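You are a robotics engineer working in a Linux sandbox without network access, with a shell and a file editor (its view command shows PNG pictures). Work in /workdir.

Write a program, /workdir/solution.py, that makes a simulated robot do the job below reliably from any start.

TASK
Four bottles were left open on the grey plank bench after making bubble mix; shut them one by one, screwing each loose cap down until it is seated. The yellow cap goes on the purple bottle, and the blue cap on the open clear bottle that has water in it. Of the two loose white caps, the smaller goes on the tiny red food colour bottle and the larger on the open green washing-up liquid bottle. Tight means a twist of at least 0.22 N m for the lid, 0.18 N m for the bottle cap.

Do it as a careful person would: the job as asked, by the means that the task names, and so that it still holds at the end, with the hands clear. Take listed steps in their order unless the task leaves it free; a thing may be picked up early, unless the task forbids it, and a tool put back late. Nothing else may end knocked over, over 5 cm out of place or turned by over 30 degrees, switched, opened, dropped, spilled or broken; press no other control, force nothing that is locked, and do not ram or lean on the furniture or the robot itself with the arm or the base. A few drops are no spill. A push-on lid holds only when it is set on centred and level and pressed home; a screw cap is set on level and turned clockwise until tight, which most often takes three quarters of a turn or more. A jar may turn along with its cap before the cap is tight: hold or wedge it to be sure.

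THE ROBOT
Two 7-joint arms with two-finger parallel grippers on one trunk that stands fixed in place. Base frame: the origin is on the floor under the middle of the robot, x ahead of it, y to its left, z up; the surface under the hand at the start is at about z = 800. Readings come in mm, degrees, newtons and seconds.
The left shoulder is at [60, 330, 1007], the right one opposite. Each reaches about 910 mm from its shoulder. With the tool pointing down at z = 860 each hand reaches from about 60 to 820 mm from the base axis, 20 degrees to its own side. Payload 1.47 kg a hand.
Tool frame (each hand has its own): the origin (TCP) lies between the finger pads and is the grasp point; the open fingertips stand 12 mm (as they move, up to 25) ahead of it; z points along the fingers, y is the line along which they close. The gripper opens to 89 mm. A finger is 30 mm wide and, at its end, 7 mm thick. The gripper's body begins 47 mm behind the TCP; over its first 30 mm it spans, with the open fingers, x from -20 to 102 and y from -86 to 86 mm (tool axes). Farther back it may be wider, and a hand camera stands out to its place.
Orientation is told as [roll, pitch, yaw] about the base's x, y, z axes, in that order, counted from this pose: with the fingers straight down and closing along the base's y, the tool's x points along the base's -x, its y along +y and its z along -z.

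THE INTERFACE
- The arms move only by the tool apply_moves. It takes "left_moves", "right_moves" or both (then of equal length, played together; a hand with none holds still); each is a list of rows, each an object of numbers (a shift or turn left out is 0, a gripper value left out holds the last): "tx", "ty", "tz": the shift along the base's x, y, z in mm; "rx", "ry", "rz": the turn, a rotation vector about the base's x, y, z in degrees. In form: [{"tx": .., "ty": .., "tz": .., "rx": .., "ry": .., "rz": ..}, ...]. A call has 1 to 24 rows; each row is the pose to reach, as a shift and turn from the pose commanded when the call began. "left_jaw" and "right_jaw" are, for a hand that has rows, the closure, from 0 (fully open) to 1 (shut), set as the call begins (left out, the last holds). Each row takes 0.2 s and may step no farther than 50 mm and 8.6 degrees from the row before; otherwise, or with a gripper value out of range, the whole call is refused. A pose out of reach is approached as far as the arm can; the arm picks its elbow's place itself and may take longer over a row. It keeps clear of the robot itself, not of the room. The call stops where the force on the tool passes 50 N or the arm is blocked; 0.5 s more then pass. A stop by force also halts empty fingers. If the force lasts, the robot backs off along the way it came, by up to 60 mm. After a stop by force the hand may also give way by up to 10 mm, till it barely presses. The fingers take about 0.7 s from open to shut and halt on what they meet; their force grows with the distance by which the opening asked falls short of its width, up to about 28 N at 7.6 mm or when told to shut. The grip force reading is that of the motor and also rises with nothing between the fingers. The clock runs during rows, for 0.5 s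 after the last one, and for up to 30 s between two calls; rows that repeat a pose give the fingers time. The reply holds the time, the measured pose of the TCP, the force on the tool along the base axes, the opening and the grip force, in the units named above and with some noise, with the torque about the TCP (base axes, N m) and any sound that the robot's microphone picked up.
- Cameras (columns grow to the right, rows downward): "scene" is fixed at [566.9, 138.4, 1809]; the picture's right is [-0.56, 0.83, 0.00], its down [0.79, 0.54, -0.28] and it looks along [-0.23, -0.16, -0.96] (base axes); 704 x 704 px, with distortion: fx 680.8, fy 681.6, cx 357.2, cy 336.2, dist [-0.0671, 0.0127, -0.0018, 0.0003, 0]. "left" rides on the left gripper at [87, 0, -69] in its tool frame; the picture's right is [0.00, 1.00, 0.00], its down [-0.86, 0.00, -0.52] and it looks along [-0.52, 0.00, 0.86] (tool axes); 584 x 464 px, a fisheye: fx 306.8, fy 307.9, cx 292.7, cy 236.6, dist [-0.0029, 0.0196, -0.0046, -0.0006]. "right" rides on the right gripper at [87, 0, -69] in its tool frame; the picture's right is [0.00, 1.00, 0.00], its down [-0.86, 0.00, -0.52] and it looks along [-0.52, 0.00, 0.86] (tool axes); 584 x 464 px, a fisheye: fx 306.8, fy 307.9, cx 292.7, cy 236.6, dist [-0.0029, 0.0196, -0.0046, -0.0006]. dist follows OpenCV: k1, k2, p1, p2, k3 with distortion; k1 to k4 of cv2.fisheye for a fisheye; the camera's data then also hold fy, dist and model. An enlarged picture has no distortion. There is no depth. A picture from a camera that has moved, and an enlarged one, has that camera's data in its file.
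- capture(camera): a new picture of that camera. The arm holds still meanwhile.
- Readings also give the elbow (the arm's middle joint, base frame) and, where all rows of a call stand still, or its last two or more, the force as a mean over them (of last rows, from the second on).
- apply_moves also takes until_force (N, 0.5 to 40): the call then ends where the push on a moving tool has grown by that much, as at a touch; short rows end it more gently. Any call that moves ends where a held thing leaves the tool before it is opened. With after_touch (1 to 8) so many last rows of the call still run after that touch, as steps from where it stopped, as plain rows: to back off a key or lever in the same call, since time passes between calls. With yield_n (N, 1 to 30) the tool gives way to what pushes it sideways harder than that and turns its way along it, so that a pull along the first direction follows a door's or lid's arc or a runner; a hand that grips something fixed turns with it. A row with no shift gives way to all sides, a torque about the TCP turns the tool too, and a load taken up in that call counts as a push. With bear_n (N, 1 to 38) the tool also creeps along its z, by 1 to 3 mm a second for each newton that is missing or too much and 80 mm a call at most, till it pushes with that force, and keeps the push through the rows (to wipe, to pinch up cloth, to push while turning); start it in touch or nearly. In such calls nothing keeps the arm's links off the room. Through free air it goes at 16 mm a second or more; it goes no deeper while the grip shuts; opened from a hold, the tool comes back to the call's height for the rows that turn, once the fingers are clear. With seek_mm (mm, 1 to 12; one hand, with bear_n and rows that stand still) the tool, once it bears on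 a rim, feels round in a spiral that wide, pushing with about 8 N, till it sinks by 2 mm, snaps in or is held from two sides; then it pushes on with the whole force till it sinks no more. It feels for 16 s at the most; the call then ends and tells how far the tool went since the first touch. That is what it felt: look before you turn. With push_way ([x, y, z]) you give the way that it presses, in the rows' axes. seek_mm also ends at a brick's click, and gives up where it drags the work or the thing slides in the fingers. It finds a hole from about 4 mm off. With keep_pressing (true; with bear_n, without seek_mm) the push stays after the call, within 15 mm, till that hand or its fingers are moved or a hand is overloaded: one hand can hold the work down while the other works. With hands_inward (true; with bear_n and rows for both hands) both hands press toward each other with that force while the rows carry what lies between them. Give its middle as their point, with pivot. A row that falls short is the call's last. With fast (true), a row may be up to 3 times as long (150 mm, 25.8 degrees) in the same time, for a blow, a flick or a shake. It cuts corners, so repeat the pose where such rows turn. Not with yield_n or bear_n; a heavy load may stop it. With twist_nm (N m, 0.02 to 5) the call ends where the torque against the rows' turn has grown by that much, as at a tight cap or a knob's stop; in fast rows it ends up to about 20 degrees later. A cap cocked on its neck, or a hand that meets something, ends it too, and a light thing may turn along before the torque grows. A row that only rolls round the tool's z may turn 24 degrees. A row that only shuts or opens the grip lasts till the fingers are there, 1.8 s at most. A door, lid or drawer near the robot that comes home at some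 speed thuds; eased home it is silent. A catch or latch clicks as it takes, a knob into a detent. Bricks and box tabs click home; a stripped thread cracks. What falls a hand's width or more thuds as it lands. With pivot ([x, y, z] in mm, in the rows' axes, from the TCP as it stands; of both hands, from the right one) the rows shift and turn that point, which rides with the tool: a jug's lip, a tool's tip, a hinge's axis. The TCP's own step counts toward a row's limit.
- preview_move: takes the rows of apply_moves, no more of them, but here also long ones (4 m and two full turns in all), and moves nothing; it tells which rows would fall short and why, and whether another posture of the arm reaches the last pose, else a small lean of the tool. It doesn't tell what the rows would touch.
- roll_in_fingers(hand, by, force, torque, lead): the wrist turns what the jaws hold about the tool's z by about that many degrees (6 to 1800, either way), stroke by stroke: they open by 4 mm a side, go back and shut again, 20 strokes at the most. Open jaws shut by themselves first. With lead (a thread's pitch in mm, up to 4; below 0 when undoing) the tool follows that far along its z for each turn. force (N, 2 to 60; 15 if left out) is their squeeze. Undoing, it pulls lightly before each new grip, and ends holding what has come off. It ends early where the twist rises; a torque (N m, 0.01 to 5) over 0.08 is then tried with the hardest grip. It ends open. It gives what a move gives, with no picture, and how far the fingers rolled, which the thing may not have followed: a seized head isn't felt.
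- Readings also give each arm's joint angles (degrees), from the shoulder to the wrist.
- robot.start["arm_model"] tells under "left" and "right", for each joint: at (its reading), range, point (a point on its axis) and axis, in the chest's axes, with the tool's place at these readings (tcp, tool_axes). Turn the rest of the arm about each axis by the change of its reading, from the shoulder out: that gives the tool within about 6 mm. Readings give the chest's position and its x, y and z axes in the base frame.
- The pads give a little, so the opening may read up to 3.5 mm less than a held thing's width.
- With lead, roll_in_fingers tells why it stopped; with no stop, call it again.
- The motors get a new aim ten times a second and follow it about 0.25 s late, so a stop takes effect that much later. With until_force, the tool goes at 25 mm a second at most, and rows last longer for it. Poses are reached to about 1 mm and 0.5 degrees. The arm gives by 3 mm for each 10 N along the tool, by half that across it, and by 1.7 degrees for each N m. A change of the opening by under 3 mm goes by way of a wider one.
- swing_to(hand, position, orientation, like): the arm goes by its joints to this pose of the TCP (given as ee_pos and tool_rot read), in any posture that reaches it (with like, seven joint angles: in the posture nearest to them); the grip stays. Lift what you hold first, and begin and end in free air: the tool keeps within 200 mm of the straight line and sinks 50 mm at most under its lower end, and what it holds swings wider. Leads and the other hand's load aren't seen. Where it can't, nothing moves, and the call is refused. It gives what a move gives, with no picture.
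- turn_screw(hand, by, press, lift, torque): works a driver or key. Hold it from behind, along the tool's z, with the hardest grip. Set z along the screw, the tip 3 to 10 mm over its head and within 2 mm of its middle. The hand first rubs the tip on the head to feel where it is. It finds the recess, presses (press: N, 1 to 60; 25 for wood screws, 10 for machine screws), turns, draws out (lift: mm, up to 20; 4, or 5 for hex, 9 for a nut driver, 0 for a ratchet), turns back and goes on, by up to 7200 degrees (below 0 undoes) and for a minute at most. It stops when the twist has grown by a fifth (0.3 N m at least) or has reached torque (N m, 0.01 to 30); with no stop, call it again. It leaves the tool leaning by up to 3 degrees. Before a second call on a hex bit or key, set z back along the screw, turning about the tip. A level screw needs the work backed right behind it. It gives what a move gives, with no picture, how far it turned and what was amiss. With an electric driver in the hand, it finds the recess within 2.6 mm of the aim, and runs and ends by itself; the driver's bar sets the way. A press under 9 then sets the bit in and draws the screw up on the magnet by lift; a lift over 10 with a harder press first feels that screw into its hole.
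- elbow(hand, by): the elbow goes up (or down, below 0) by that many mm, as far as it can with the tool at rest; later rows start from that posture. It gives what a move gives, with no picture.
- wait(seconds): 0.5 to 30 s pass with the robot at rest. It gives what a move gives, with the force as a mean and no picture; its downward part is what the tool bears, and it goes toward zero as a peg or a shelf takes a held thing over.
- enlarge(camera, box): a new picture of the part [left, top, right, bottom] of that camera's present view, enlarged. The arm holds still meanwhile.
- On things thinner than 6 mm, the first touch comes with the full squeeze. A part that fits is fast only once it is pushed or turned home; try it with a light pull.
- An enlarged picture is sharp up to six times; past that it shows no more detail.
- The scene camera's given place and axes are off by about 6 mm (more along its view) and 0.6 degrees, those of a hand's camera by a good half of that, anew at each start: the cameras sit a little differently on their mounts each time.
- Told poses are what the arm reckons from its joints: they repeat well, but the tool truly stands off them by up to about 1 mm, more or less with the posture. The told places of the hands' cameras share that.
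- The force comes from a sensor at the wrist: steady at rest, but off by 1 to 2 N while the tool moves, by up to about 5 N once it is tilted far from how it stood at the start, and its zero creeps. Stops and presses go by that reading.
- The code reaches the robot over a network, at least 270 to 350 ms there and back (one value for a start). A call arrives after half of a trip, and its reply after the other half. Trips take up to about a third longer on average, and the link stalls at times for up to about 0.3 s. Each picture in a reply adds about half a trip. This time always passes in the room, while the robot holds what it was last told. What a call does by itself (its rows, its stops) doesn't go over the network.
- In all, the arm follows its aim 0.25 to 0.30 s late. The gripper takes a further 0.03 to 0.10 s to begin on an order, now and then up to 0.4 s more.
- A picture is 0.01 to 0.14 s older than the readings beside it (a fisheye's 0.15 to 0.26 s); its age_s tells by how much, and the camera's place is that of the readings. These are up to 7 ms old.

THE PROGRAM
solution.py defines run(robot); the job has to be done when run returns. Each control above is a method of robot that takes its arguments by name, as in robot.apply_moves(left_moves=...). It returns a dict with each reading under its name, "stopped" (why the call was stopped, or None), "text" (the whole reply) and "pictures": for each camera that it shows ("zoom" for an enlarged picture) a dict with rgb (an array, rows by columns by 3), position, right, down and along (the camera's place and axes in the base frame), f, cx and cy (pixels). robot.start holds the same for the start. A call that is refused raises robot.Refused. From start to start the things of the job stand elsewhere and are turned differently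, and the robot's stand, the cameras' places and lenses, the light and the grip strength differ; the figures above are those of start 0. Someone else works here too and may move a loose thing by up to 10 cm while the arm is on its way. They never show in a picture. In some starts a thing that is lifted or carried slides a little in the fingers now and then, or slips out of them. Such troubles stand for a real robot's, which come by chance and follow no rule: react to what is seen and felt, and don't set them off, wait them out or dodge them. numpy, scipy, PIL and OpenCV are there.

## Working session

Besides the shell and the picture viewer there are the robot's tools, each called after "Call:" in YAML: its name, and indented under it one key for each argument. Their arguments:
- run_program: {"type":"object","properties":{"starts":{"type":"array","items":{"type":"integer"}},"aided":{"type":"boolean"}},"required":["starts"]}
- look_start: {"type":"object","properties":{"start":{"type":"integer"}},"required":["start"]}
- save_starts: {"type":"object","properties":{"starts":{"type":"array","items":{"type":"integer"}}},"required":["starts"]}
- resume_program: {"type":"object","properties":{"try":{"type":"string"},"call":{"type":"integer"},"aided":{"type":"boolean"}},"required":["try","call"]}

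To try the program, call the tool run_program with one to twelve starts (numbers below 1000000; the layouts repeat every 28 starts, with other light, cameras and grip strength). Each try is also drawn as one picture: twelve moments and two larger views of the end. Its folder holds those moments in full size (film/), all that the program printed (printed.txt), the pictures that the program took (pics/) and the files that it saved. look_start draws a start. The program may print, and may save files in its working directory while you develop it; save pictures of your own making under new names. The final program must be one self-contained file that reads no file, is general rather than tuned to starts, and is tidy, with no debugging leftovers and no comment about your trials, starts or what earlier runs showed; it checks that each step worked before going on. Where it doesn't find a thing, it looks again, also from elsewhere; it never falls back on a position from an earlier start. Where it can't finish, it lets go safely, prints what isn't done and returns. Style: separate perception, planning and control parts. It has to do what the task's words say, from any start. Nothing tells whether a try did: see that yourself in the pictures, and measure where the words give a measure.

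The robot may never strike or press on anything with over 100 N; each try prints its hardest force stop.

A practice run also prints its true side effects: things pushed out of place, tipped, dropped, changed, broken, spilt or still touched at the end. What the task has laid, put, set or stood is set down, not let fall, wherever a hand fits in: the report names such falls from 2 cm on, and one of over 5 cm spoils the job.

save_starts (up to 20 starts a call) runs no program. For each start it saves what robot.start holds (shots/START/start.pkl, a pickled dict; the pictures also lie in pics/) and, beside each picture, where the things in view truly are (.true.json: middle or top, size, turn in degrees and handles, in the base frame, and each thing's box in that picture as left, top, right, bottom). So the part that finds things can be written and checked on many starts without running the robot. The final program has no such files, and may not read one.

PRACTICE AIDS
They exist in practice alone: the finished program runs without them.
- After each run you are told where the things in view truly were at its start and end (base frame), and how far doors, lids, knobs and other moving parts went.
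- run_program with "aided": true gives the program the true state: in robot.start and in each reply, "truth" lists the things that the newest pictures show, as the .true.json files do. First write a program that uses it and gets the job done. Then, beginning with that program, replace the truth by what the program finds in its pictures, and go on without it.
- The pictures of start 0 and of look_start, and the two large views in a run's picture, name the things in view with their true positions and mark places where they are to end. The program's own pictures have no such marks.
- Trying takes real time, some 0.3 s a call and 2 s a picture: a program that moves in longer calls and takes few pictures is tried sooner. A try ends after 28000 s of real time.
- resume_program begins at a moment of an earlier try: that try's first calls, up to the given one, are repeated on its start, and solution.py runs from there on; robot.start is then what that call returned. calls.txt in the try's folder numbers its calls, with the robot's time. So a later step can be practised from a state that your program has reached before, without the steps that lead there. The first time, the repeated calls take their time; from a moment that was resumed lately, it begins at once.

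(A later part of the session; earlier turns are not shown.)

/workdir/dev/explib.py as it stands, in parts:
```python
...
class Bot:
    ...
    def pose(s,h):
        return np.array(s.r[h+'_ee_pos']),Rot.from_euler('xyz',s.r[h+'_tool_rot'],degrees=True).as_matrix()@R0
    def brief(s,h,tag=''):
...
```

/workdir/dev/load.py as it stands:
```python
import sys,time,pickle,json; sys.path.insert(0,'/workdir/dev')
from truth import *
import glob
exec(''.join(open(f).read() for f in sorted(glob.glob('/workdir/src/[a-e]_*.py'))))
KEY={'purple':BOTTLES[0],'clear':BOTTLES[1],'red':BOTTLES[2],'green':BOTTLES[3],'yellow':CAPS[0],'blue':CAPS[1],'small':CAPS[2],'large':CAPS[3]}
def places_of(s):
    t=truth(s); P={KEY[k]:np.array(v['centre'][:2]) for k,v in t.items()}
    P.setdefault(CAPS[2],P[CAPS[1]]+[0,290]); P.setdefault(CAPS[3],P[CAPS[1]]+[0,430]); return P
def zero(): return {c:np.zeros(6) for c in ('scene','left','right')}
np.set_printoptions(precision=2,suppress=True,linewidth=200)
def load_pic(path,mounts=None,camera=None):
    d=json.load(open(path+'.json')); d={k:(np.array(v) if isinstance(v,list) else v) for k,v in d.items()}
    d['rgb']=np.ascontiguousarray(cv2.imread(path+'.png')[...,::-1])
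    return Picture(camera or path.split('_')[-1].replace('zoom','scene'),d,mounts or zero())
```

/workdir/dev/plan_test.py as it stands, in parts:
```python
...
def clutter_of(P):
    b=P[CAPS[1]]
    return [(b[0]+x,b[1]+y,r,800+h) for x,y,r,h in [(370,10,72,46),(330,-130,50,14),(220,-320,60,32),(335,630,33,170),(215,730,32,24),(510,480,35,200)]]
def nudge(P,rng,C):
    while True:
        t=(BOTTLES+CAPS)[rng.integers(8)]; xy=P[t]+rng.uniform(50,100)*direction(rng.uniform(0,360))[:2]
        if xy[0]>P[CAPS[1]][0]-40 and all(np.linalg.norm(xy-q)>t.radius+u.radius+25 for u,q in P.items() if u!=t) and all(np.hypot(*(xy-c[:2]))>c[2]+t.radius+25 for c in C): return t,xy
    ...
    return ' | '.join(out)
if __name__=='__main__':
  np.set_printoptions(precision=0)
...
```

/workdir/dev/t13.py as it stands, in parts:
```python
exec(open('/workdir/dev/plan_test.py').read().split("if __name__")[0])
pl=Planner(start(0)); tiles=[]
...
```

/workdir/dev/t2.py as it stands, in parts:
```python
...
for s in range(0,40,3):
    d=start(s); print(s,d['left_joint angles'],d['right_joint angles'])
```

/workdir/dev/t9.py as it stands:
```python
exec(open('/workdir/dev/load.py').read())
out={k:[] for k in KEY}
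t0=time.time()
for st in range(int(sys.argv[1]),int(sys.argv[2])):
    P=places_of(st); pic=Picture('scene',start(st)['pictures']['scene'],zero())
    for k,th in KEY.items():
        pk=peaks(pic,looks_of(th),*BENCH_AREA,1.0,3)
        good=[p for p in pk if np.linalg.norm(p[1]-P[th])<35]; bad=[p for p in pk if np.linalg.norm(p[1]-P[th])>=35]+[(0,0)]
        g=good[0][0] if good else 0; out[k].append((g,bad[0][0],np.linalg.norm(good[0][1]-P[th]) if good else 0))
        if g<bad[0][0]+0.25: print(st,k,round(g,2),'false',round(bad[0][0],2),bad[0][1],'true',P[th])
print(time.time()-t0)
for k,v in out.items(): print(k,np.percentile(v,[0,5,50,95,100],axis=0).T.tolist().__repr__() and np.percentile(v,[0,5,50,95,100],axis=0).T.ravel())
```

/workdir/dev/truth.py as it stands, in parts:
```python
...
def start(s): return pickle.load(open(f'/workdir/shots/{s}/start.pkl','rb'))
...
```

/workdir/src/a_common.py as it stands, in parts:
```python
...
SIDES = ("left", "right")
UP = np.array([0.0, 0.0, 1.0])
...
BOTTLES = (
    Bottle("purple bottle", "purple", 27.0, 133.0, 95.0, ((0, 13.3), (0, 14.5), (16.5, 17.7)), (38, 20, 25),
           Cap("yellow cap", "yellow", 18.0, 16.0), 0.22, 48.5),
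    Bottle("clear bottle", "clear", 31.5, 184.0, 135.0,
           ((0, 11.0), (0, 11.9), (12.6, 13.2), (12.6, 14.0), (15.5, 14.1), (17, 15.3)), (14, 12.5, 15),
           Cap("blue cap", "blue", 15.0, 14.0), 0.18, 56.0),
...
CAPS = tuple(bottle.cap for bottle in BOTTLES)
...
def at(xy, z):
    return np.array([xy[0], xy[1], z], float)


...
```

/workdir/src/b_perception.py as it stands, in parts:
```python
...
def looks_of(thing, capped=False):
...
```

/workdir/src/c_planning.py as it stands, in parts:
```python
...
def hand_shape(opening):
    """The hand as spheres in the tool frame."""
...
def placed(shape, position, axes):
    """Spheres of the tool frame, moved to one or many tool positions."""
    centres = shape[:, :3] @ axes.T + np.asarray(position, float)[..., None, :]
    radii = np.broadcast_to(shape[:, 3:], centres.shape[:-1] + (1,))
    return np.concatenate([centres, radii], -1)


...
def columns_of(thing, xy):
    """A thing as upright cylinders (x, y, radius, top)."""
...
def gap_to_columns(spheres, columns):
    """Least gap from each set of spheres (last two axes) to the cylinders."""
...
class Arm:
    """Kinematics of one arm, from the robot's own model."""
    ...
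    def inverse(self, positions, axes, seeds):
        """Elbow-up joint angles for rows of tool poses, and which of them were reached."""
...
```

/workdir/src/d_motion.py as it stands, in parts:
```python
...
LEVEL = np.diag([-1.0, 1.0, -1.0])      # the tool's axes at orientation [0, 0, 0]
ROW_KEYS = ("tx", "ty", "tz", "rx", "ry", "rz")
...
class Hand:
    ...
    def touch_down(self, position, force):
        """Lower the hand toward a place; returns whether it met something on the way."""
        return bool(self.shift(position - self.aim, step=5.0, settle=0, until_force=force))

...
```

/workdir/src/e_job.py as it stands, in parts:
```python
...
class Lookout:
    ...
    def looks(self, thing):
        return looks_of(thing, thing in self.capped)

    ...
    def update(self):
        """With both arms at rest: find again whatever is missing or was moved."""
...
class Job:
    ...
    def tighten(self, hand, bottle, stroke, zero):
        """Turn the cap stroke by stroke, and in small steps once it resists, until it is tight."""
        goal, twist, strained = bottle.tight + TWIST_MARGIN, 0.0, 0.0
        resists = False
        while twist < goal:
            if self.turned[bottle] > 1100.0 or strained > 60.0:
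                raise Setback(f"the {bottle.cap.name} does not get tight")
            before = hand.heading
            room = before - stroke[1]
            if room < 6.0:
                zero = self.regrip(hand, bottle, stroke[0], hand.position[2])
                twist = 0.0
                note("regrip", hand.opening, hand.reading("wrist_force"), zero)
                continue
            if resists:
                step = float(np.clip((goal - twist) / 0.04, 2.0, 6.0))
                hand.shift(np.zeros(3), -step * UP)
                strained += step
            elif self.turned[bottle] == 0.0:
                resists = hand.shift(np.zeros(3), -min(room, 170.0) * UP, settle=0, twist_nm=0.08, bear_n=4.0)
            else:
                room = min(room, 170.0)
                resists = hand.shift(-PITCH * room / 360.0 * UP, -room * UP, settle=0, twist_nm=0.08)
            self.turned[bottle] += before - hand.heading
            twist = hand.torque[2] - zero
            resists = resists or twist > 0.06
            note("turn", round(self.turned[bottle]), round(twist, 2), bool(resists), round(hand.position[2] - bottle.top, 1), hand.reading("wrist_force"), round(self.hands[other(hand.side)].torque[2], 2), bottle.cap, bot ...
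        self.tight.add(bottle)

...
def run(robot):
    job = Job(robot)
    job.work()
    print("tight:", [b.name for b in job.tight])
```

```bash
cd /workdir && cat > dev/mock.py <<'EOF'
exec(open('/workdir/dev/plan_test.py').read().split("if __name__")[0])
import copy
class Mock:
    class Refused(Exception): pass
    def __init__(s,n,trouble=0.0):
        s.rng=np.random.default_rng(n); s.trouble=trouble
        s.start=start(n%28); s.P=places_of(n%28); s.P0=dict(s.P); s.C=clutter_of(s.P)
        s.arms={k:Arm(s.start,k) for k in SIDES}
        s.pos={k:np.array(s.start[k+'_ee_pos']) for k in SIDES}
        s.ax={k:Rotation.from_euler('xyz',s.start[k+'_tool_rot'],degrees=True).as_matrix()@LEVEL for k in SIDES}
        s.q={k:np.array(s.start[k+'_joint angles']) for k in SIDES}
        s.w={k:89. for k in SIDES}; s.held={k:None for k in SIDES}; s.tq={k:np.zeros(3) for k in SIDES}
        s.on={}; s.t=0; s.n=0; s.nudged=False; s.bias=s.rng.normal(0,0.8,2); s.wind=0
    def reply(s,stopped=None):
        r={'t':s.t,'stopped':stopped}; s.n+=1
        for k in SIDES:
            r.update({k+'_ee_pos':s.pos[k]+s.rng.normal(0,.3,3),k+'_tool_rot':Rotation.from_matrix(s.ax[k]@LEVEL.T).as_euler('xyz',degrees=True),k+'_width':s.w[k],k+'_finger_force':0,k+'_wrist_force':np.zeros(3),k+'_ft_torque':s.tq[k].copy(),k+'_joint angles':s.q[k]})
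        return r
    def ik(s,k):
        q,ok=s.arms[k].inverse(s.pos[k],s.ax[k],s.q[k]); s.q[k]=q[0]
        if not ok[0]: print('   mock: hard to reach',k,s.pos[k])
    def swing_to(s,hand,position,orientation,like):
        s.pos[hand]=np.array(position); s.ax[hand]=Rotation.from_euler('xyz',orientation,degrees=True).as_matrix()@LEVEL; s.q[hand]=np.array(like); s.t+=3.5; s.ik(hand); return s.reply()
    def apply_moves(s,**a):
        k='left' if 'left_moves' in a else 'right'; rows=np.array([[r[x] for x in ROW_KEYS] for r in a[k+'_moves']])
        d=np.diff(np.vstack([np.zeros(6),rows]),axis=0); m=3 if a.get('fast') else 1
        assert len(rows)<=24 and np.linalg.norm(d[:,:3],axis=1).max()<=50*m and np.linalg.norm(d[:,3:],axis=1).max()<=8.6*m,(rows,a)
        s.t+=0.2*len(rows)+0.9
        if k+'_jaw' in a:
            want=89*(1-a[k+'_jaw']); s.w[k]=want; s.held[k]=None; s.tq[k][:]=0
            for t in BOTTLES+CAPS:
                b=BOTTLES[CAPS.index(t)] if t in CAPS else t
                c=at(s.P[b],b.top+17) if t in CAPS and b in s.on else at(s.P[t],s.pos[k][2] if t in BOTTLES and s.ax[k][2,2]>-.5 else 829) if t in s.P else at(s.pos[k],s.pos[k][2]) if False else None
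                if c is not None and np.linalg.norm(c-s.pos[k])<16 and want<2*t.radius: s.held[k]=t; s.w[k]=2*t.radius-1.5; s.off=c-s.pos[k]
            for t in CAPS:
                if t not in s.P and BOTTLES[CAPS.index(t)] not in s.on and s.capper==k:
                    if want>2*t.radius:
                        s.P[t]=s.pos[k][:2].copy()
                        if s.pos[k][2]>835: print('   mock: DROPPED',t.name,s.pos[k])
                    else: s.held[k]=t; s.w[k]=2*t.radius-1.5
            if s.held[k] in CAPS: s.P.pop(s.held[k],None); s.capper=k
        p0,a0=s.pos[k].copy(),s.ax[k].copy(); last=0; stopped=None
        fine=np.vstack([np.linspace(u,v,6)[1:] for u,v in zip(np.vstack([np.zeros(6),rows]),rows)])
        for r in fine:
            s.pos[k]=p0+r[:3]; s.ax[k]=Rotation.from_rotvec(r[3:],degrees=True).as_matrix()@a0; h=s.held[k]
            if h in BOTTLES: s.P[h]=(s.pos[k]+s.off)[:2]
            if h in CAPS:
                b=BOTTLES[CAPS.index(h)]; e=s.P[b]-s.pos[k][:2]-s.bias; s.tq[k][:2]=0
                if b in s.on:
                    s.on[b]+=last-r[5]; last=r[5]; s.tq[k][2]=np.clip((s.on[b]-280)*.025,0,.42)
                    if a.get('twist_nm') and s.tq[k][2]>a['twist_nm']: stopped='twist'; break
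                elif np.linalg.norm(e)<15 and s.pos[k][2]<b.top+h.height+13:
                    if np.linalg.norm(e)>1:
                        s.tq[k][:2]=np.cross(at(e/np.linalg.norm(e),0)*.013,6*UP)[:2]
                        if a.get('until_force'): stopped='touch'; break
                    elif s.pos[k][2]<b.top+19: s.on[b]=0.; stopped='touch'; break
                elif s.pos[k][2]<h.top+13 and a.get('until_force'): stopped='touch'; break
                elif s.pos[k][2]>900 and s.rng.random()<s.trouble*.004:
                    s.P[h]=np.array([max(s.pos[k][0],s.P0[CAPS[0]][0]),s.pos[k][1]]); s.held[k]=None; s.w[k]=0; stopped='the held thing left the tool'; print('   mock: slip',s.P[h]); break
            if not s.nudged and s.rng.random()<s.trouble*.003 and h is None and s.pos[k][2]>950:
                Q={**s.P0,**s.P}; t,xy=nudge(Q,s.rng,s.C)
                if t in s.P and t not in s.held.values(): s.P[t]=xy; s.nudged=True; print('   mock: nudged',t.name,xy)
            cols=[c for t,xy in s.P.items() if t!=h and not (h in CAPS and t==b) for c in columns_of(t,xy)]+s.C
            g=gap_to_columns(placed(hand_shape(s.w[k]),s.pos[k],s.ax[k]),np.array(cols))
            if g<-4 and not getattr(s,'warned',0)==s.n: s.warned=s.n; print('   mock: COLLISION',k,s.pos[k],round(float(g)))
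        s.ik(k); return s.reply(stopped)
    def capture(s,camera):
        d=dict(s.start['pictures'][camera]); s.t+=.4
        if camera!='scene':
            A=s.ax[camera]; d.update(position=s.pos[camera]+A@[87,0,-69],right=A@[0,1,0],down=A@[-.857,0,-.515],along=A@[-.515,0,.857])
        return {'pictures':{camera:d}}
    def enlarge(s,camera,box): return {'pictures':{'zoom':s.capture(camera)['pictures'][camera]}}
def peaks(picture,looks,middle,half,scale,count=1):
    for t in BOTTLES+CAPS:
        if t in M.P and looks.circles==looks_of(t,t in M.on).circles and (np.abs(M.P[t]-middle)<=half).all(): return [(.9,M.P[t]+M.rng.normal(0,.2,2))]
    for k,t in M.held.items():
        if t in CAPS and np.linalg.norm(M.pos[k][:2]-middle)<3: return [(.9,M.pos[k][:2].copy())]
    return [(0.,middle)]
if len(sys.argv)>3: note=lambda *w: print('  ',*[x for x in w if not isinstance(x,(Cap,Bottle))])
for n in eval(sys.argv[1]):
    M=Mock(n,float(sys.argv[2])); print('==',n); run(M)
    print('  time',round(M.t),'calls',M.n,{b.colour:(round(M.on.get(b,-1)),round(np.linalg.norm(M.P[b]-M.P0[b]))) for b in BOTTLES},flush=True)
EOF
export OMP_NUM_THREADS=1; (python dev/t9.py 0 30 > /tmp/a.txt 2>&1 &); python dev/mock.py '[6,23]' 0 2>&1 | tail -30; sleep 30; grep -i blue /tmp/a.txt
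```

```text
== 6
tight: ['purple bottle', 'green bottle', 'clear bottle', 'red bottle']
  time 442 calls 206 {'purple': (293, 0), 'clear': (292, 0), 'red': (293, 14), 'green': (293, 7)}
== 23
tight: ['purple bottle', 'green bottle', 'clear bottle', 'red bottle']
  time 430 calls 194 {'purple': (293, 0), 'clear': (292, 7), 'red': (293, 0), 'green': (293, 9)}
```

Call:
run_program:
  starts: [0,1,3,6]
  aided: true

```text
start 0: the program ran to its end; ended at 409 s after 237 calls; force stops 0; side effects: none; picture: runs/018_start0/film.png
truly, at the start (base frame, mm): food colour bottle middle [627.0, 134.0, 836.0], turned 72.0 degrees; washing-up liquid bottle middle [489.0, 98.0, 881.0], turned 94.0 degrees; empty plastic bottle middle [497.0, -138.0, 892.0], turned 15.0 degrees; bubble mix bottle middle [488.0, -300.0, 866.0], turned -113.0 degrees; lid middle [390.0, 200.0, 808.0], turned -90.0 degrees; lid middle [390.0, 60.0, 808.0], turned -90.0 degrees; bottle cap middle [390.0, -230.0, 807.0], turned -90.0 degrees; lid middle [390.0, -90.0, 808.0], turned -90.0 degrees
truly, at the end (base frame, mm): food colour bottle middle [627.0, 134.0, 836.0], turned 71.0 degrees; washing-up liquid bottle middle [461.0, 219.0, 881.0], turned 93.0 degrees; empty plastic bottle middle [497.0, -137.0, 892.0], turned 15.0 degrees; bubble mix bottle middle [488.0, -300.0, 866.0], turned -113.0 degrees; bottle cap middle [497.0, -137.0, 979.0], turned -54.0 degrees; bottle base middle [605.0, 500.0, 812.0], turned -80.0 degrees; sponge middle [610.0, -550.0, 816.0]; lid middle [390.0, 200.0, 808.0], turned -90.0 degrees; bottomless bottle middle [725.0, 400.0, 880.0], turned -60.0 degrees
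truly, parts that move: air pump dial turns from 0 (shut) to 90 (open) degrees: 0 at the start, 0 to 0 on the way, 0 at the end
3.0 t0>
[179 316s] PLAN red bottle right 24.0 [626. 133.] [ 70.8 -19.2]
[185 324s] sight small white cap (([389.1, 60.4]), 0.92) [389.8 59.6] <whi [390.  60. 808.] y-90.0 t0>
[187 328s] picked [389.  60. 828.7] 23.2 <whi [390.  59. 808.] y-90.0 t0>
[188 330s] lifted [ 388.8  60. 1044.8] 23.2 <whi [ 389.   59. 1024.] y-90.0 t0>
[195 341s] sight red bottle (([625.6, 133.8]), 0.81) [626. 133.] <red [627. 134. 836.] y72.0 t0>
[199 347s] holding 29.3 28.7 [2.5 3.3 2.4] <red [627. 134. 837.] y72.0 t0>
[203 352s] sight red bottle (([626.4, 134.9]), 0.81) [625.6 133.8] <red [627. 134. 837.] y72.0 t0>
[206 355s] sight red bottle (([627. , 134.4]), 0.82) [625.6 133.8] <red [627. 134. 837.] y72.0 t0>
[206 355s] neck [([626.8, 134.9]), ([627. , 134.9])]
[208 355s] held 0.28 [ 0.9 -0.9 0. ] [626. 134.3 954.7] 23.2 <whi [626. 136. 934.] y20.0 t0>
[210 361s] contact [-0.4 0. ] [-0.2 -0.6 19.1] [ 0.1 -0.2 0.1] <whi [628. 134. 871.] y20.0 t0> <red [628. 134. 836.] y72.0 t0>
[211 364s] turn 90 0.01 False 18.1 [-2.  1.4 3.3] -0.37 <whi [628. 134. 870.] y-69.0 t0> <red [628. 134. 836.] y72.0 t0>
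[214 370s] regrip 23.6 [ 0.9 -0.5 -0.2] -0.03
[215 373s] turn 180 0.02 False 14.7 [ 0.6 -0.3 -0.5] -0.34 <whi [627. 134. 870.] y-159.0 t0> <red [627. 134. 836.] y72.0 t0>
[218 379s] regrip 23.2 [ 1.8 -0.8 -0.4] -0.02
[219 382s] turn 251 -0.17 True 12.7 [ 1.  0. -0.3] -0.13 <whi [627. 134. 869.] y130.0 t0> <red [627. 134. 837.] y72.0 t0>
[220 383s] turn 257 0.23 True 12.7 [ 1. -1. -0.3] -0.5 <whi [627. 134. 869.] y125.0 t0> <red [627. 134. 837.] y71.0 t0>
[221 384s] turn 259 0.27 True 12.6 [ 1.1 -0.8 -0.3] -0.54 <whi [627. 134. 869.] y123.0 t0> <red [627. 134. 837.] y71.0 t0>
[222 386s] turn 261 0.29 True 12.6 [ 0.8 -0.6 -0.3] -0.57 <whi [627. 134. 869.] y121.0 t0> <red [627. 134. 837.] y71.0 t0>
[223 387s] turn 263 0.3 True 12.6 [ 0.6 -0.5 -0.2] -0.6 <whi [627. 134. 869.] y119.0 t0> <red [627. 134. 837.] y71.0 t0>
[227 389s] sight red bottle (([626.5, 134.5]), 0.82) [627. 134.9] <red [627. 134. 837.] y71.0 t0>
[227 389s] seated [-0.4 0.5 -0. ]
Setback: there is no room to work on the green bottle.
[235 406s] state <gre [461. 219. 881.] y93.0 t0> <whi [390. 200. 808.] y-90.0 t0>
Setback: there is no room to work on the green bottle.
[236 406s] state <gre [461. 219. 881.] y93.0 t0> <whi [390. 200. 808.] y-90.0 t0>
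Setback: there is no room to work on the green bottle.
[237 406s] state <gre [461. 219. 881.] y93.0 t0> <whi [390. 200. 808.] y-90.0 t0>
tight: ['red bottle', 'clear bottle']

start 1: the program ran to its end; ended at 567 s after 344 calls; force stops 0; side effects: spare/cap on the floor; picture: runs/018_start1/film.png
truly, at the start (base frame, mm): food colour bottle middle [487.0, 115.0, 836.0], turned 9.0 degrees; washing-up liquid bottle middle [577.0, -11.0, 881.0], turned -81.0 degrees; empty plastic bottle middle [672.0, -27.0, 892.0], turned 94.0 degrees; bubble mix bottle middle [588.0, -241.0, 866.0], turned 66.0 degrees; lid middle [440.0, 60.0, 808.0], turned -90.0 degrees; lid middle [440.0, 200.0, 808.0], turned -90.0 degrees; bottle cap middle [440.0, -230.0, 807.0], turned -90.0 degrees; lid middle [440.0, -90.0, 808.0], turned -90.0 degrees
truly, at the end (base frame, mm): food colour bottle middle [487.0, 115.0, 836.0], turned 9.0 degrees; washing-up liquid bottle middle [487.0, -120.0, 881.0], turned -77.0 degrees; empty plastic bottle middle [634.0, -68.0, 892.0], turned 95.0 degrees; bubble mix bottle middle [588.0, -241.0, 866.0], turned 66.0 degrees; lid middle [588.0, -241.0, 929.0], turned 51.0 degrees; lid middle [440.0, 200.0, 808.0], turned -90.0 degrees; bottle base middle [655.0, 500.0, 812.0], turned -80.0 degrees; sponge middle [660.0, -550.0, 816.0]
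truly, parts that move: air pump dial turns from 0 (shut) to 90 (open) degrees: 0 at the start, 0 to 0 on the way, 0 at the end
. -478. 1025.] y-115.0 t0>
[266 422s] PLAN red bottle right 30.0 [486.5 114.9] [ 73.2 -16.8]
[272 429s] sight small white cap None [439.4 59.6] <whi [440.  60. 808.] y-90.0 t0>
Setback: the left camera does not show the small white cap where it was.
[274 436s] state <red [487. 115. 836.] y9.0 t0> <whi [440.  60. 808.] y-90.0 t0>
[276 436s] search scene blue cap None <blu [ 512. -478. 1025.] y-115.0 t0>
[277 436s] search scene small white cap (([439.5, 59.5]), 0.93) <whi [440.  60. 808.] y-90.0 t0>
[279 442s] search left blue cap None <blu [ 512. -478. 1025.] y-115.0 t0>
[282 448s] search left blue cap None <blu [ 512. -478. 1025.] y-115.0 t0>
[285 453s] search right blue cap None <blu [ 512. -478. 1025.] y-115.0 t0>
[288 458s] search right blue cap None <blu [ 512. -478. 1025.] y-115.0 t0>
[291 464s] search left blue cap None <blu [ 512. -478. 1025.] y-115.0 t0>
[294 471s] search left blue cap None <blu [ 512. -478. 1025.] y-115.0 t0>
[297 478s] search right blue cap None <blu [ 512. -478. 1025.] y-115.0 t0>
[300 484s] search right blue cap None <blu [ 512. -478. 1025.] y-115.0 t0>
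[301 488s] PLAN red bottle right 30.0 [486.5 114.9] [ 73.2 -16.8]
[307 496s] sight small white cap None [439.5 59.5] <whi [440.  60. 808.] y-90.0 t0>
Setback: the left camera does not show the small white cap where it was.
[309 503s] state <red [487. 115. 836.] y9.0 t0> <whi [440.  60. 808.] y-90.0 t0>
[311 503s] search scene blue cap None <blu [ 512. -478. 1025.] y-115.0 t0>
[312 503s] search scene small white cap (([439.5, 59.5]), 0.93) <whi [440.  60. 808.] y-90.0 t0>
[314 508s] search left blue cap None <blu [ 512. -478. 1025.] y-115.0 t0>
[317 513s] search left blue cap None <blu [ 512. -478. 1025.] y-115.0 t0>
[320 518s] search right blue cap None <blu [ 512. -478. 1025.] y-115.0 t0>
[323 524s] search right blue cap None <blu [ 512. -478. 1025.] y-115.0 t0>
[326 530s] search left blue cap None <blu [ 512. -478. 1025.] y-115.0 t0>
[329 536s] search left blue cap None <blu [ 512. -478. 1025.] y-115.0 t0>
[332 543s] search right blue cap None <blu [ 512. -478. 1025.] y-115.0 t0>
[335 549s] search right blue cap None <blu [ 512. -478. 1025.] y-115.0 t0>
[336 552s] PLAN red bottle right 30.0 [486.5 114.9] [ 73.2 -16.8]
[342 560s] sight small white cap None [439.5 59.5] <whi [440.  60. 808.] y-90.0 t0>
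Setback: the left camera does not show the small white cap where it was.
[344 567s] state <red [487. 115. 836.] y9.0 t0> <whi [440.  60. 808.] y-90.0 t0>
tight: ['purple bottle']

start 3: the program ran to its end; ended at 708 s after 412 calls; force stops 0; side effects: none; picture: runs/018_start3/film.png
truly, at the start (base frame, mm): food colour bottle middle [782.0, 219.0, 836.0], turned 152.0 degrees; washing-up liquid bottle middle [771.0, 92.0, 881.0], turned 137.0 degrees; empty plastic bottle middle [604.0, -40.0, 892.0], turned 32.0 degrees; bubble mix bottle middle [594.0, -275.0, 866.0], turned -19.0 degrees; bottle cap middle [490.0, -180.0, 807.0], turned -90.0 degrees; lid middle [490.0, -40.0, 808.0], turned -90.0 degrees; lid middle [490.0, 110.0, 808.0], turned -90.0 degrees; lid middle [490.0, 250.0, 808.0], turned -90.0 degrees
truly, at the end (base frame, mm): food colour bottle middle [780.0, 214.0, 836.0], turned 147.0 degrees; washing-up liquid bottle middle [770.0, 91.0, 881.0], turned 141.0 degrees; empty plastic bottle middle [605.0, -41.0, 892.0], turned 32.0 degrees; bubble mix bottle middle [594.0, -276.0, 866.0], turned -19.0 degrees; lid middle [594.0, -276.0, 929.0], turned 53.0 degrees
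truly, parts that move: air pump dial turns from 0 (shut) to 90 (open) degrees: 0 at the start, 0 to 0 on the way, 0 at the end
0 t0>
[360 608s] neck [([474.8, 155.7]), ([474.3, 156. ])]
[362 608s] held 0.56 [ 0.7 -0.8 0. ] [ 476.2 155.6 1045.2] 31.2 <whi [ 476.  156. 1024.] y60.0 t0>
[364 615s] contact [-0.5 0.3] [ 0.1 0.3 19.4] [0.5 0. 0.8] <whi [475. 156. 962.] y60.0 t0> <gre [475. 156. 882.] y141.0 t0>
[365 622s] turn 170 0.01 False 17.7 [-0.1 -0.9 3.5] 0.0 <whi [475. 156. 960.] y-110.0 t0> <gre [475. 156. 881.] y141.0 t0>
[366 623s] turn 180 0.01 False 17.6 [-0.4 -1.4 3.7] -0.01 <whi [475. 156. 959.] y-120.0 t0> <gre [475. 156. 881.] y141.0 t0>
[370 630s] regrip 31.2 [1.6 1.6 0.6] 0.0
[371 633s] turn 248 -0.12 True 15.4 [1.3 1.3 1.3] 0.16 <whi [475. 155. 959.] y172.0 t0> <gre [475. 155. 882.] y141.0 t0>
[372 634s] turn 254 0.17 True 15.3 [0.8 0.7 0.7] -0.13 <whi [475. 155. 959.] y166.0 t0> <gre [475. 155. 882.] y141.0 t0>
[373 636s] turn 258 0.21 True 15.3 [0.9 0.5 0.2] -0.16 <whi [474. 155. 959.] y163.0 t0> <gre [475. 155. 882.] y141.0 t0>
[374 637s] turn 260 0.23 True 15.2 [1. 0.1 0.4] -0.17 <whi [474. 155. 959.] y161.0 t0> <gre [475. 155. 882.] y141.0 t0>
[375 638s] turn 262 0.25 True 15.2 [0.9 0.2 0.1] -0.23 <whi [474. 155. 959.] y159.0 t0> <gre [475. 155. 882.] y141.0 t0>
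[376 640s] turn 264 0.27 True 15.2 [1. 0.3 0.3] -0.23 <whi [474. 155. 959.] y157.0 t0> <gre [475. 155. 882.] y141.0 t0>
[377 641s] turn 266 0.3 True 15.2 [0.7 0.2 0. ] -0.25 <whi [474. 155. 959.] y155.0 t0> <gre [475. 155. 882.] y141.0 t0>
[381 644s] sight green bottle (([474.3, 155.1]), 0.73) [474.3 156. ] <gre [475. 155. 882.] y141.0 t0>
[381 644s] seated [-0.7 0.5 -0. ]
[384 652s] carry [471.5 162.1 853. ] 54.9 <gre [473. 155. 886.] y141.0 t0>
[385 657s] JUMP large white cap [472.0, 154.0, 963.0] [744.0, 213.0, 965.0] 0 hands [[742.7, 220.9, 854.3], [559.9, -478.5, 1045.0]]
[385 657s] carry [742.7 220.9 854.3] 54.9 <gre [744. 213. 887.] y141.0 t0>
[386 660s] JUMP large white cap [744.0, 213.0, 965.0] [770.0, 89.0, 964.0] 0 hands [[768.9, 97.5, 853.2], [559.9, -478.5, 1045.0]]
[386 660s] carry [768.9 97.5 853.2] 54.9 <gre [770.  90. 887.] y141.0 t0>
[394 673s] PLAN back red bottle left 6.0 [542.6 89.5 780.8 215.1]
[399 682s] sight red bottle (([545.9, 89.8]), 0.84) [542.6 89.5] <red [546.  90. 836.] y153.0 t0>
[403 688s] holding 29.7 27.4 [ 0. -0.6 0.8] <red [546.  90. 837.] y153.0 t0>
[404 689s] carry [532.9 88.3 845.7] 29.7 <red [546.  89. 843.] y153.0 t0>
[405 694s] carry [767.6 214.1 845.9] 29.1 <red [780. 214. 843.] y147.0 t0>
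tight: ['clear bottle', 'red bottle', 'purple bottle', 'green bottle']

start 6: the program ran to its end; ended at 647 s after 382 calls; force stops 0; side effects: none; picture: runs/018_start6/film.png
truly, at the start (base frame, mm): food colour bottle middle [740.0, 220.0, 836.0], turned 71.0 degrees; washing-up liquid bottle middle [727.0, -9.0, 881.0], turned -30.0 degrees; empty plastic bottle middle [634.0, -68.0, 892.0], turned 93.0 degrees; bubble mix bottle middle [672.0, -266.0, 866.0], turned -75.0 degrees; bottle cap middle [440.0, -230.0, 807.0], turned -90.0 degrees; lid middle [440.0, -90.0, 808.0], turned -90.0 degrees
truly, at the end (base frame, mm): food colour bottle middle [743.0, 223.0, 836.0], turned 70.0 degrees; washing-up liquid bottle middle [584.0, 8.0, 881.0], turned -33.0 degrees; empty plastic bottle middle [635.0, -68.0, 892.0], turned 95.0 degrees; bubble mix bottle middle [672.0, -265.0, 866.0], turned -74.0 degrees; lid middle [670.0, -264.0, 936.0], turned -155.0 degrees; bottle base middle [655.0, 500.0, 812.0], turned -80.0 degrees; sponge middle [660.0, -550.0, 816.0]
truly, parts that move: air pump dial turns from 0 (shut) to 90 (open) degrees: 0 at the start, 0 to 0 on the way, 0 at the end
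3 557s] neck [([585.5,  7.1]), ([586. ,  6.9])]
[335 557s] held 0.5 [-0.6 0.9 0. ] [ 585.9  8.6 1044.3] 31.2 <whi [ 585.    9. 1023.] y-28.0 t0>
[337 563s] contact [-0.3 0.4] [ 0.6 0.7 29.2] [-0.2 -0.2 0.4] <whi [585.   8. 971.] y-28.0 t0> <gre [585.   7. 881.] y-29.0 t0>
[338 564s] rim [ 0. -3.] [ 0.5 -0.3 2.8]
[341 568s] contact [-0.9 -0.2] [-1.1 0. 29.2] [-0.2 -0.6 0.7] <whi [584.   6. 971.] y-28.0 t0> <gre [585.   7. 882.] y-29.0 t0>
[342 569s] rim [3. 3.] [-0.6 -0.8 2.7]
[345 574s] contact [ 0.6 -0.7] [-0.5 -0.2 19.8] [-0.6 -0.1 0.3] <whi [585.   7. 962.] y-28.0 t0> <gre [585.   7. 882.] y-29.0 t0>
[346 582s] turn 170 0.04 False 18.0 [-1.9 0.3 3. ] -0.1 <whi [586.   7. 960.] y163.0 t0> <gre [585.   7. 882.] y-30.0 t0>
[347 583s] turn 180 0.03 False 17.9 [-1.9 -0.6 4.8] -0.06 <whi [586.   7. 960.] y153.0 t0> <gre [585.   7. 882.] y-30.0 t0>
[351 591s] regrip 31.2 [-0.6 -0.6 0.1] 0.01
[352 594s] turn 249 -0.13 True 14.4 [-1. -0.5 0. ] 0.04 <whi [586.   7. 959.] y84.0 t0> <gre [585.   7. 882.] y-29.0 t0>
[353 595s] turn 255 0.16 True 14.3 [-0.7 -0.1 -0.2] -0.24 <whi [585.   7. 959.] y78.0 t0> <gre [585.   7. 882.] y-30.0 t0>
[354 596s] turn 258 0.21 True 14.3 [-0.3 -0.5 0. ] -0.3 <whi [585.   7. 959.] y75.0 t0> <gre [585.   7. 882.] y-30.0 t0>
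[355 598s] turn 260 0.14 True 14.3 [-1.4 -0.3 0.2] -0.22 <whi [585.   7. 959.] y72.0 t0> <gre [585.   7. 882.] y-31.0 t0>
[356 599s] turn 264 0.25 True 14.3 [-1.4 0.1 0.3] -0.33 <whi [585.   7. 959.] y68.0 t0> <gre [585.   7. 882.] y-33.0 t0>
[357 600s] turn 266 0.27 True 14.3 [-1.6 -0.2 0.1] -0.36 <whi [585.   7. 959.] y66.0 t1> <gre [585.   7. 882.] y-33.0 t1>
[358 602s] turn 268 0.29 True 14.3 [-0.8 -0.2 -0.1] -0.39 <whi [585.   7. 959.] y65.0 t1> <gre [585.   7. 882.] y-33.0 t1>
[359 603s] turn 270 0.29 True 14.3 [-1.8 0.  0.1] -0.38 <whi [586.   7. 959.] y63.0 t1> <gre [585.   7. 882.] y-33.0 t1>
[360 604s] turn 272 0.3 True 14.3 [-2.  0.2 0. ] -0.39 <whi [586.   7. 959.] y61.0 t1> <gre [585.   7. 882.] y-33.0 t1>
[364 607s] sight green bottle (([585.3,  6.4]), 0.57) [586.  6.9] <gre [584.   8. 882.] y-33.0 t1>
[364 607s] seated [-0.9 0. -0. ]
[372 625s] PLAN purple bottle left -24.0 [ 674.5 -265.7] [ 96. -84.]
[379 637s] sight purple bottle None [ 674.5 -265.7] <pur [ 672. -265.  866.] y-74.0 t0>
Setback: the left camera does not show the purple bottle where it was.
[382 646s] state <pur [ 672. -265.  866.] y-74.0 t0> <yel [ 670. -264.  936.] y-155.0 t20>
tight: ['red bottle', 'green bottle', 'clear bottle']
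```

```bash
cd /workdir && cut -c1-190 runs/018_start0/printed.txt | head -90
```

```text
[11 6s] survey [('pur', 0.79), ('cle', 0.7), ('red', 0.97), ('gre', 0.86), ('yel', 0.86), ('blu', 0.89), ('sma', 0.93), ('lar', 0.95)]
[25 42s] purple bottle 1 [ 486. -299.7] [0. 0.] <pur [ 488. -300.  866.] y-113.0 t0>
[25 42s] clear bottle 1 [ 495.1 -137.9] [0. 0.] <cle [ 497. -138.  892.] y15.0 t0>
[25 42s] red bottle 3 [626. 133.] [0.6 0.1] <red [627. 134. 836.] y72.0 t0>
[25 42s] green bottle 3 [487.8 97.5] [0.1 0.2] <gre [489.  98. 881.] y94.0 t0>
[25 42s] yellow cap 7 [389.4 -90. ] [0.3 0.2] <yel [390. -90. 808.] y-90.0 t0>
[25 42s] blue cap 5 [ 389.1 -229.4] [0.1 0.3] <blu [ 390. -230.  807.] y-90.0 t0>
[25 42s] small white cap 5 [389.8 59.6] [0.4 0.5] <whi [390.  60. 808.] y-90.0 t0>
[25 42s] large white cap 4 [390.1 199.3] [0.5 0.3] <whi [390. 200. 808.] y-90.0 t0>
[25 42s] {'scene': ([ 4.4, -5.6, -3.1, 0.2, -0.5, -0.3]), 'left': ([ 1.9, -0.6, 6.6, 0.4, -0.3, -0.3]), 'right': ([-4.3, -0.5, -4.9, 0.1, -0.3, 0.1])}
[26 42s] PLAN purple bottle left -6.0 [ 486. -299.7] [ 94.1 -85.9]
[32 49s] sight yellow cap (([390. , -90.3]), 0.9) [389.4 -90. ] <yel [390. -90. 808.] y-90.0 t0>
[34 54s] picked [389.8 -90.3 829. ] 35.7 <yel [390. -90. 808.] y-90.0 t0>
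[35 56s] lifted [ 389.9 -90. 1045.5] 35.7 <yel [ 390.  -90. 1024.] y-90.0 t0>
[39 66s] off [  0.4  0.1 -158.9] 0.1
[40 67s] off [  0.3  0.1 -158.8] 0.1
[41 68s] off [  0.2  0. -155.6] 0.2
[49 84s] put down [389.6 -94.7 829.2] <yel [390. -94. 808.] y-11.0 t0>
Setback: the left hand does not get to [ 438. -295.  923.].
[51 89s] state <pur [ 488. -300.  866.] y-113.0 t0> <yel [390. -94. 808.] y-11.0 t0>
[52 89s] PLAN purple bottle left -6.0 [ 486. -299.7] [ 94.1 -85.9]
[57 96s] sight yellow cap (([389.7, -93.4]), 0.82) [389.6 -94.7] <yel [390. -94. 808.] y-11.0 t0>
[59 100s] picked [389.7 -93.2 828.8] 35.7 <yel [390. -94. 808.] y-11.0 t0>
[60 102s] lifted [ 389.9 -93.2 1045.2] 35.7 <yel [ 390.  -94. 1025.] y-11.0 t0>
[64 112s] off [ -0.1  -0.1 -160.3] 0.1
[65 114s] off [ -0.2  0. -158.9] 0.1
[66 115s] off [ -0.2  -0.2 -157.8] 0.1
[74 131s] put down [389.7 -94.6 828.2] <yel [390. -96. 808.] y-11.0 t0>
Setback: the left hand does not get to [ 438. -295.  923.].
[76 136s] state <pur [ 488. -300.  866.] y-113.0 t0> <yel [390. -96. 808.] y-11.0 t0>
[77 136s] PLAN purple bottle left -6.0 [ 486. -299.7] [ 94.1 -85.9]
[82 143s] sight yellow cap (([390.4, -94.8]), 0.83) [389.6 -94.7] <yel [390. -96. 808.] y-11.0 t0>
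[84 147s] picked [390.3 -95.3 829.2] 35.7 <yel [391. -96. 808.] y-11.0 t0>
[85 149s] lifted [ 390.8 -94.7 1045.4] 35.7 <yel [ 391.  -95. 1024.] y-11.0 t0>
[89 158s] off [ -0.4  0.4 -156.8] 0.1
[90 159s] off [ -0.2  0. -157.5] 0.1
[91 160s] off [ -0.2  0. -157.4] 0.0
[99 176s] put down [389.6 -94.4 828.8] <yel [390. -95. 808.] y-11.0 t0>
Setback: the left hand does not get to [ 438. -295.  923.].
[101 181s] state <pur [ 488. -300.  866.] y-113.0 t0> <yel [390. -95. 808.] y-11.0 t0>
[102 181s] PLAN clear bottle left 12.0 [ 495.1 -137.9] [113.8 -66.2]
[107 187s] sight blue cap (([ 389.8, -228.6]), 0.82) [ 389.1 -229.4] <blu [ 390. -230.  807.] y-90.0 t0>
[109 191s] picked [ 390.4 -228.5 827. ] 30.4 <blu [ 390. -230.  807.] y-90.0 t0>
[110 193s] lifted [ 390.2 -228.5 1045.9] 30.4 <blu [ 390. -230. 1026.] y-90.0 t0>
[116 202s] sight clear bottle (([ 496. , -138.4]), 0.54) [ 495.1 -137.9] <cle [ 497. -138.  892.] y15.0 t0>
[120 210s] holding 59.3 12.7 [-0.2 1.3 -1.7] <cle [ 497. -138.  892.] y15.0 t0>
[124 214s] sight clear bottle (([ 496.4, -137.9]), 0.58) [ 496. -138.4] <cle [ 498. -138.  892.] y15.0 t0>
[128 219s] sight clear bottle (([ 497.5, -137.1]), 0.61) [ 496. -138.4] <cle [ 498. -138.  892.] y15.0 t0>
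[128 219s] neck [([ 496.9, -137.5]), ([ 497. , -137.5])]
[130 219s] held 0.69 [-0.3 -0.4 -0. ] [ 496.2 -138.3 1066. ] 30.4 <blu [ 497. -140. 1046.] y-63.0 t0>
[132 225s] contact [ 0.2 -0.2] [-0.2 0.7 17.8] [-0.2 0.1 0.5] <blu [ 498. -138.  982.] y-63.0 t0> <cle [ 498. -138.  892.] y15.0 t0>
[133 234s] turn 170 0.03 False 16.3 [ 1.9 -1.2 2.5] -0.23 <blu [ 498. -137.  981.] y128.0 t1> <cle [ 498. -137.  892.] y15.0 t0>
[134 235s] turn 180 0.03 False 16.4 [ 1.3 -1.6 3.1] -0.25 <blu [ 498. -137.  980.] y118.0 t0> <cle [ 498. -137.  892.] y15.0 t0>
[138 241s] regrip 30.4 [0.7 0.7 0.1] 0.0
[139 249s] turn 341 -0.09 True 13.9 [1.2 0. 0.7] -0.06 <blu [ 494. -136.  979.] y-40.0 t1> <cle [ 496. -137.  892.] y16.0 t1>
[140 250s] turn 347 0.15 True 13.8 [ 0.1 -0.1 0.2] -0.37 <blu [ 494. -136.  979.] y-46.0 t1> <cle [ 496. -137.  892.] y15.0 t1>
[141 252s] turn 350 0.18 True 13.8 [ 0.4 -0.1 -0.2] -0.38 <blu [ 494. -136.  979.] y-48.0 t1> <cle [ 496. -137.  892.] y15.0 t1>
[142 253s] turn 352 0.16 True 13.9 [ 0.2 -0.5 0.2] -0.39 <blu [ 494. -136.  979.] y-49.0 t1> <cle [ 496. -137.  892.] y15.0 t1>
[143 254s] turn 354 0.2 True 14.1 [ 0.4 -1.1 0. ] -0.42 <blu [ 495. -136.  979.] y-51.0 t1> <cle [ 496. -137.  892.] y15.0 t1>
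[147 261s] regrip 30.0 [-0.2 0.2 0.2] 0.0
[148 262s] turn 360 0.27 True 13.8 [-0.2 -0.1 -0.7] -0.46 <blu [ 497. -135.  979.] y-55.0 t1> <cle [ 497. -137.  892.] y15.0 t1>
[152 265s] sight clear bottle (([ 495.3, -133.5]), 0.82) [ 497. -137.5] <cle [ 497. -137.  892.] y15.0 t1>
[152 265s] seated [ 4.4 -0.4 0. ]
[160 281s] PLAN room green bottle left -78.0 [487.8 97.5 461.8 219.8]
[166 292s] sight green bottle (([488.4, 98.6]), 0.82) [487.8 97.5] <gre [489.  98. 881.] y94.0 t0>
[170 300s] holding 54.7 13.6 [ 3.  2.1 -1. ] <gre [488.  98. 881.] y93.0 t0>
[171 301s] carry [486. 105.7 853.2] 54.7 <gre [487.  97. 886.] y93.0 t0>
[172 304s] carry [461.3 226.4 855.1] 54.7 <gre [463. 218. 888.] y93.0 t0>
[179 316s] PLAN red bottle right 24.0 [626. 133.] [ 70.8 -19.2]
[185 324s] sight small white cap (([389.1, 60.4]), 0.92) [389.8 59.6] <whi [390.  60. 808.] y-90.0 t0>
[187 328s] picked [389.  60. 828.7] 23.2 <whi [390.  59. 808.] y-90.0 t0>
[188 330s] lifted [ 388.8  60. 1044.8] 23.2 <whi [ 389.   59. 1024.] y-90.0 t0>
[195 341s] sight red bottle (([625.6, 133.8]), 0.81) [626. 133.] <red [627. 134. 836.] y72.0 t0>
[199 347s] holding 29.3 28.7 [2.5 3.3 2.4] <red [627. 134. 837.] y72.0 t0>
[203 352s] sight red bottle (([626.4, 134.9]), 0.81) [625.6 133.8] <red [627. 134. 837.] y72.0 t0>
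[206 355s] sight red bottle (([627. , 134.4]), 0.82) [625.6 133.8] <red [627. 134. 837.] y72.0 t0>
[206 355s] neck [([626.8, 134.9]), ([627. , 134.9])]
[208 355s] held 0.28 [ 0.9 -0.9 0. ] [626. 134.3 954.7] 23.2 <whi [626. 136. 934.] y20.0 t0>
[210 361s] contact [-0.4 0. ] [-0.2 -0.6 19.1] [ 0.1 -0.2 0.1] <whi [628. 134. 871.] y20.0 t0> <red [628. 134. 836.] y72.0 t0>
[211 364s] turn 90 0.01 False 18.1 [-2.  1.4 3.3] -0.37 <whi [628. 134. 870.] y-69.0 t0> <red [628. 134. 836.] y72.0 t0>
[214 370s] regrip 23.6 [ 0.9 -0.5 -0.2] -0.03
[215 373s] turn 180 0.02 False 14.7 [ 0.6 -0.3 -0.5] -0.34 <whi [627. 134. 870.] y-159.0 t0> <red [627. 134. 836.] y72.0 t0>
[218 379s] regrip 23.2 [ 1.8 -0.8 -0.4] -0.02
[219 382s] turn 251 -0.17 True 12.7 [ 1.  0. -0.3] -0.13 <whi [627. 134. 869.] y130.0 t0> <red [627. 134. 837.] y72.0 t0>
[220 383s] turn 257 0.23 True 12.7 [ 1. -1. -0.3] -0.5 <whi [627. 134. 869.] y125.0 t0> <red [627. 134. 837.] y71.0 t0>
[221 384s] turn 259 0.27 True 12.6 [ 1.1 -0.8 -0.3] -0.54 <whi [627. 134. 869.] y123.0 t0> <red [627. 134. 837.] y71.0 t0>
[222 386s] turn 261 0.29 True 12.6 [ 0.8 -0.6 -0.3] -0.57 <whi [627. 134. 869.] y121.0 t0> <red [627. 134. 837.] y71.0 t0>
[223 387s] turn 263 0.3 True 12.6 [ 0.6 -0.5 -0.2] -0.6 <whi [627. 134. 869.] y119.0 t0> <red [627. 134. 837.] y71.0 t0>
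[227 389s] sight red bottle (([626.5, 134.5]), 0.82) [627. 134.9] <red [627. 134. 837.] y71.0 t0>
[227 389s] seated [-0.4 0.5 -0. ]
```

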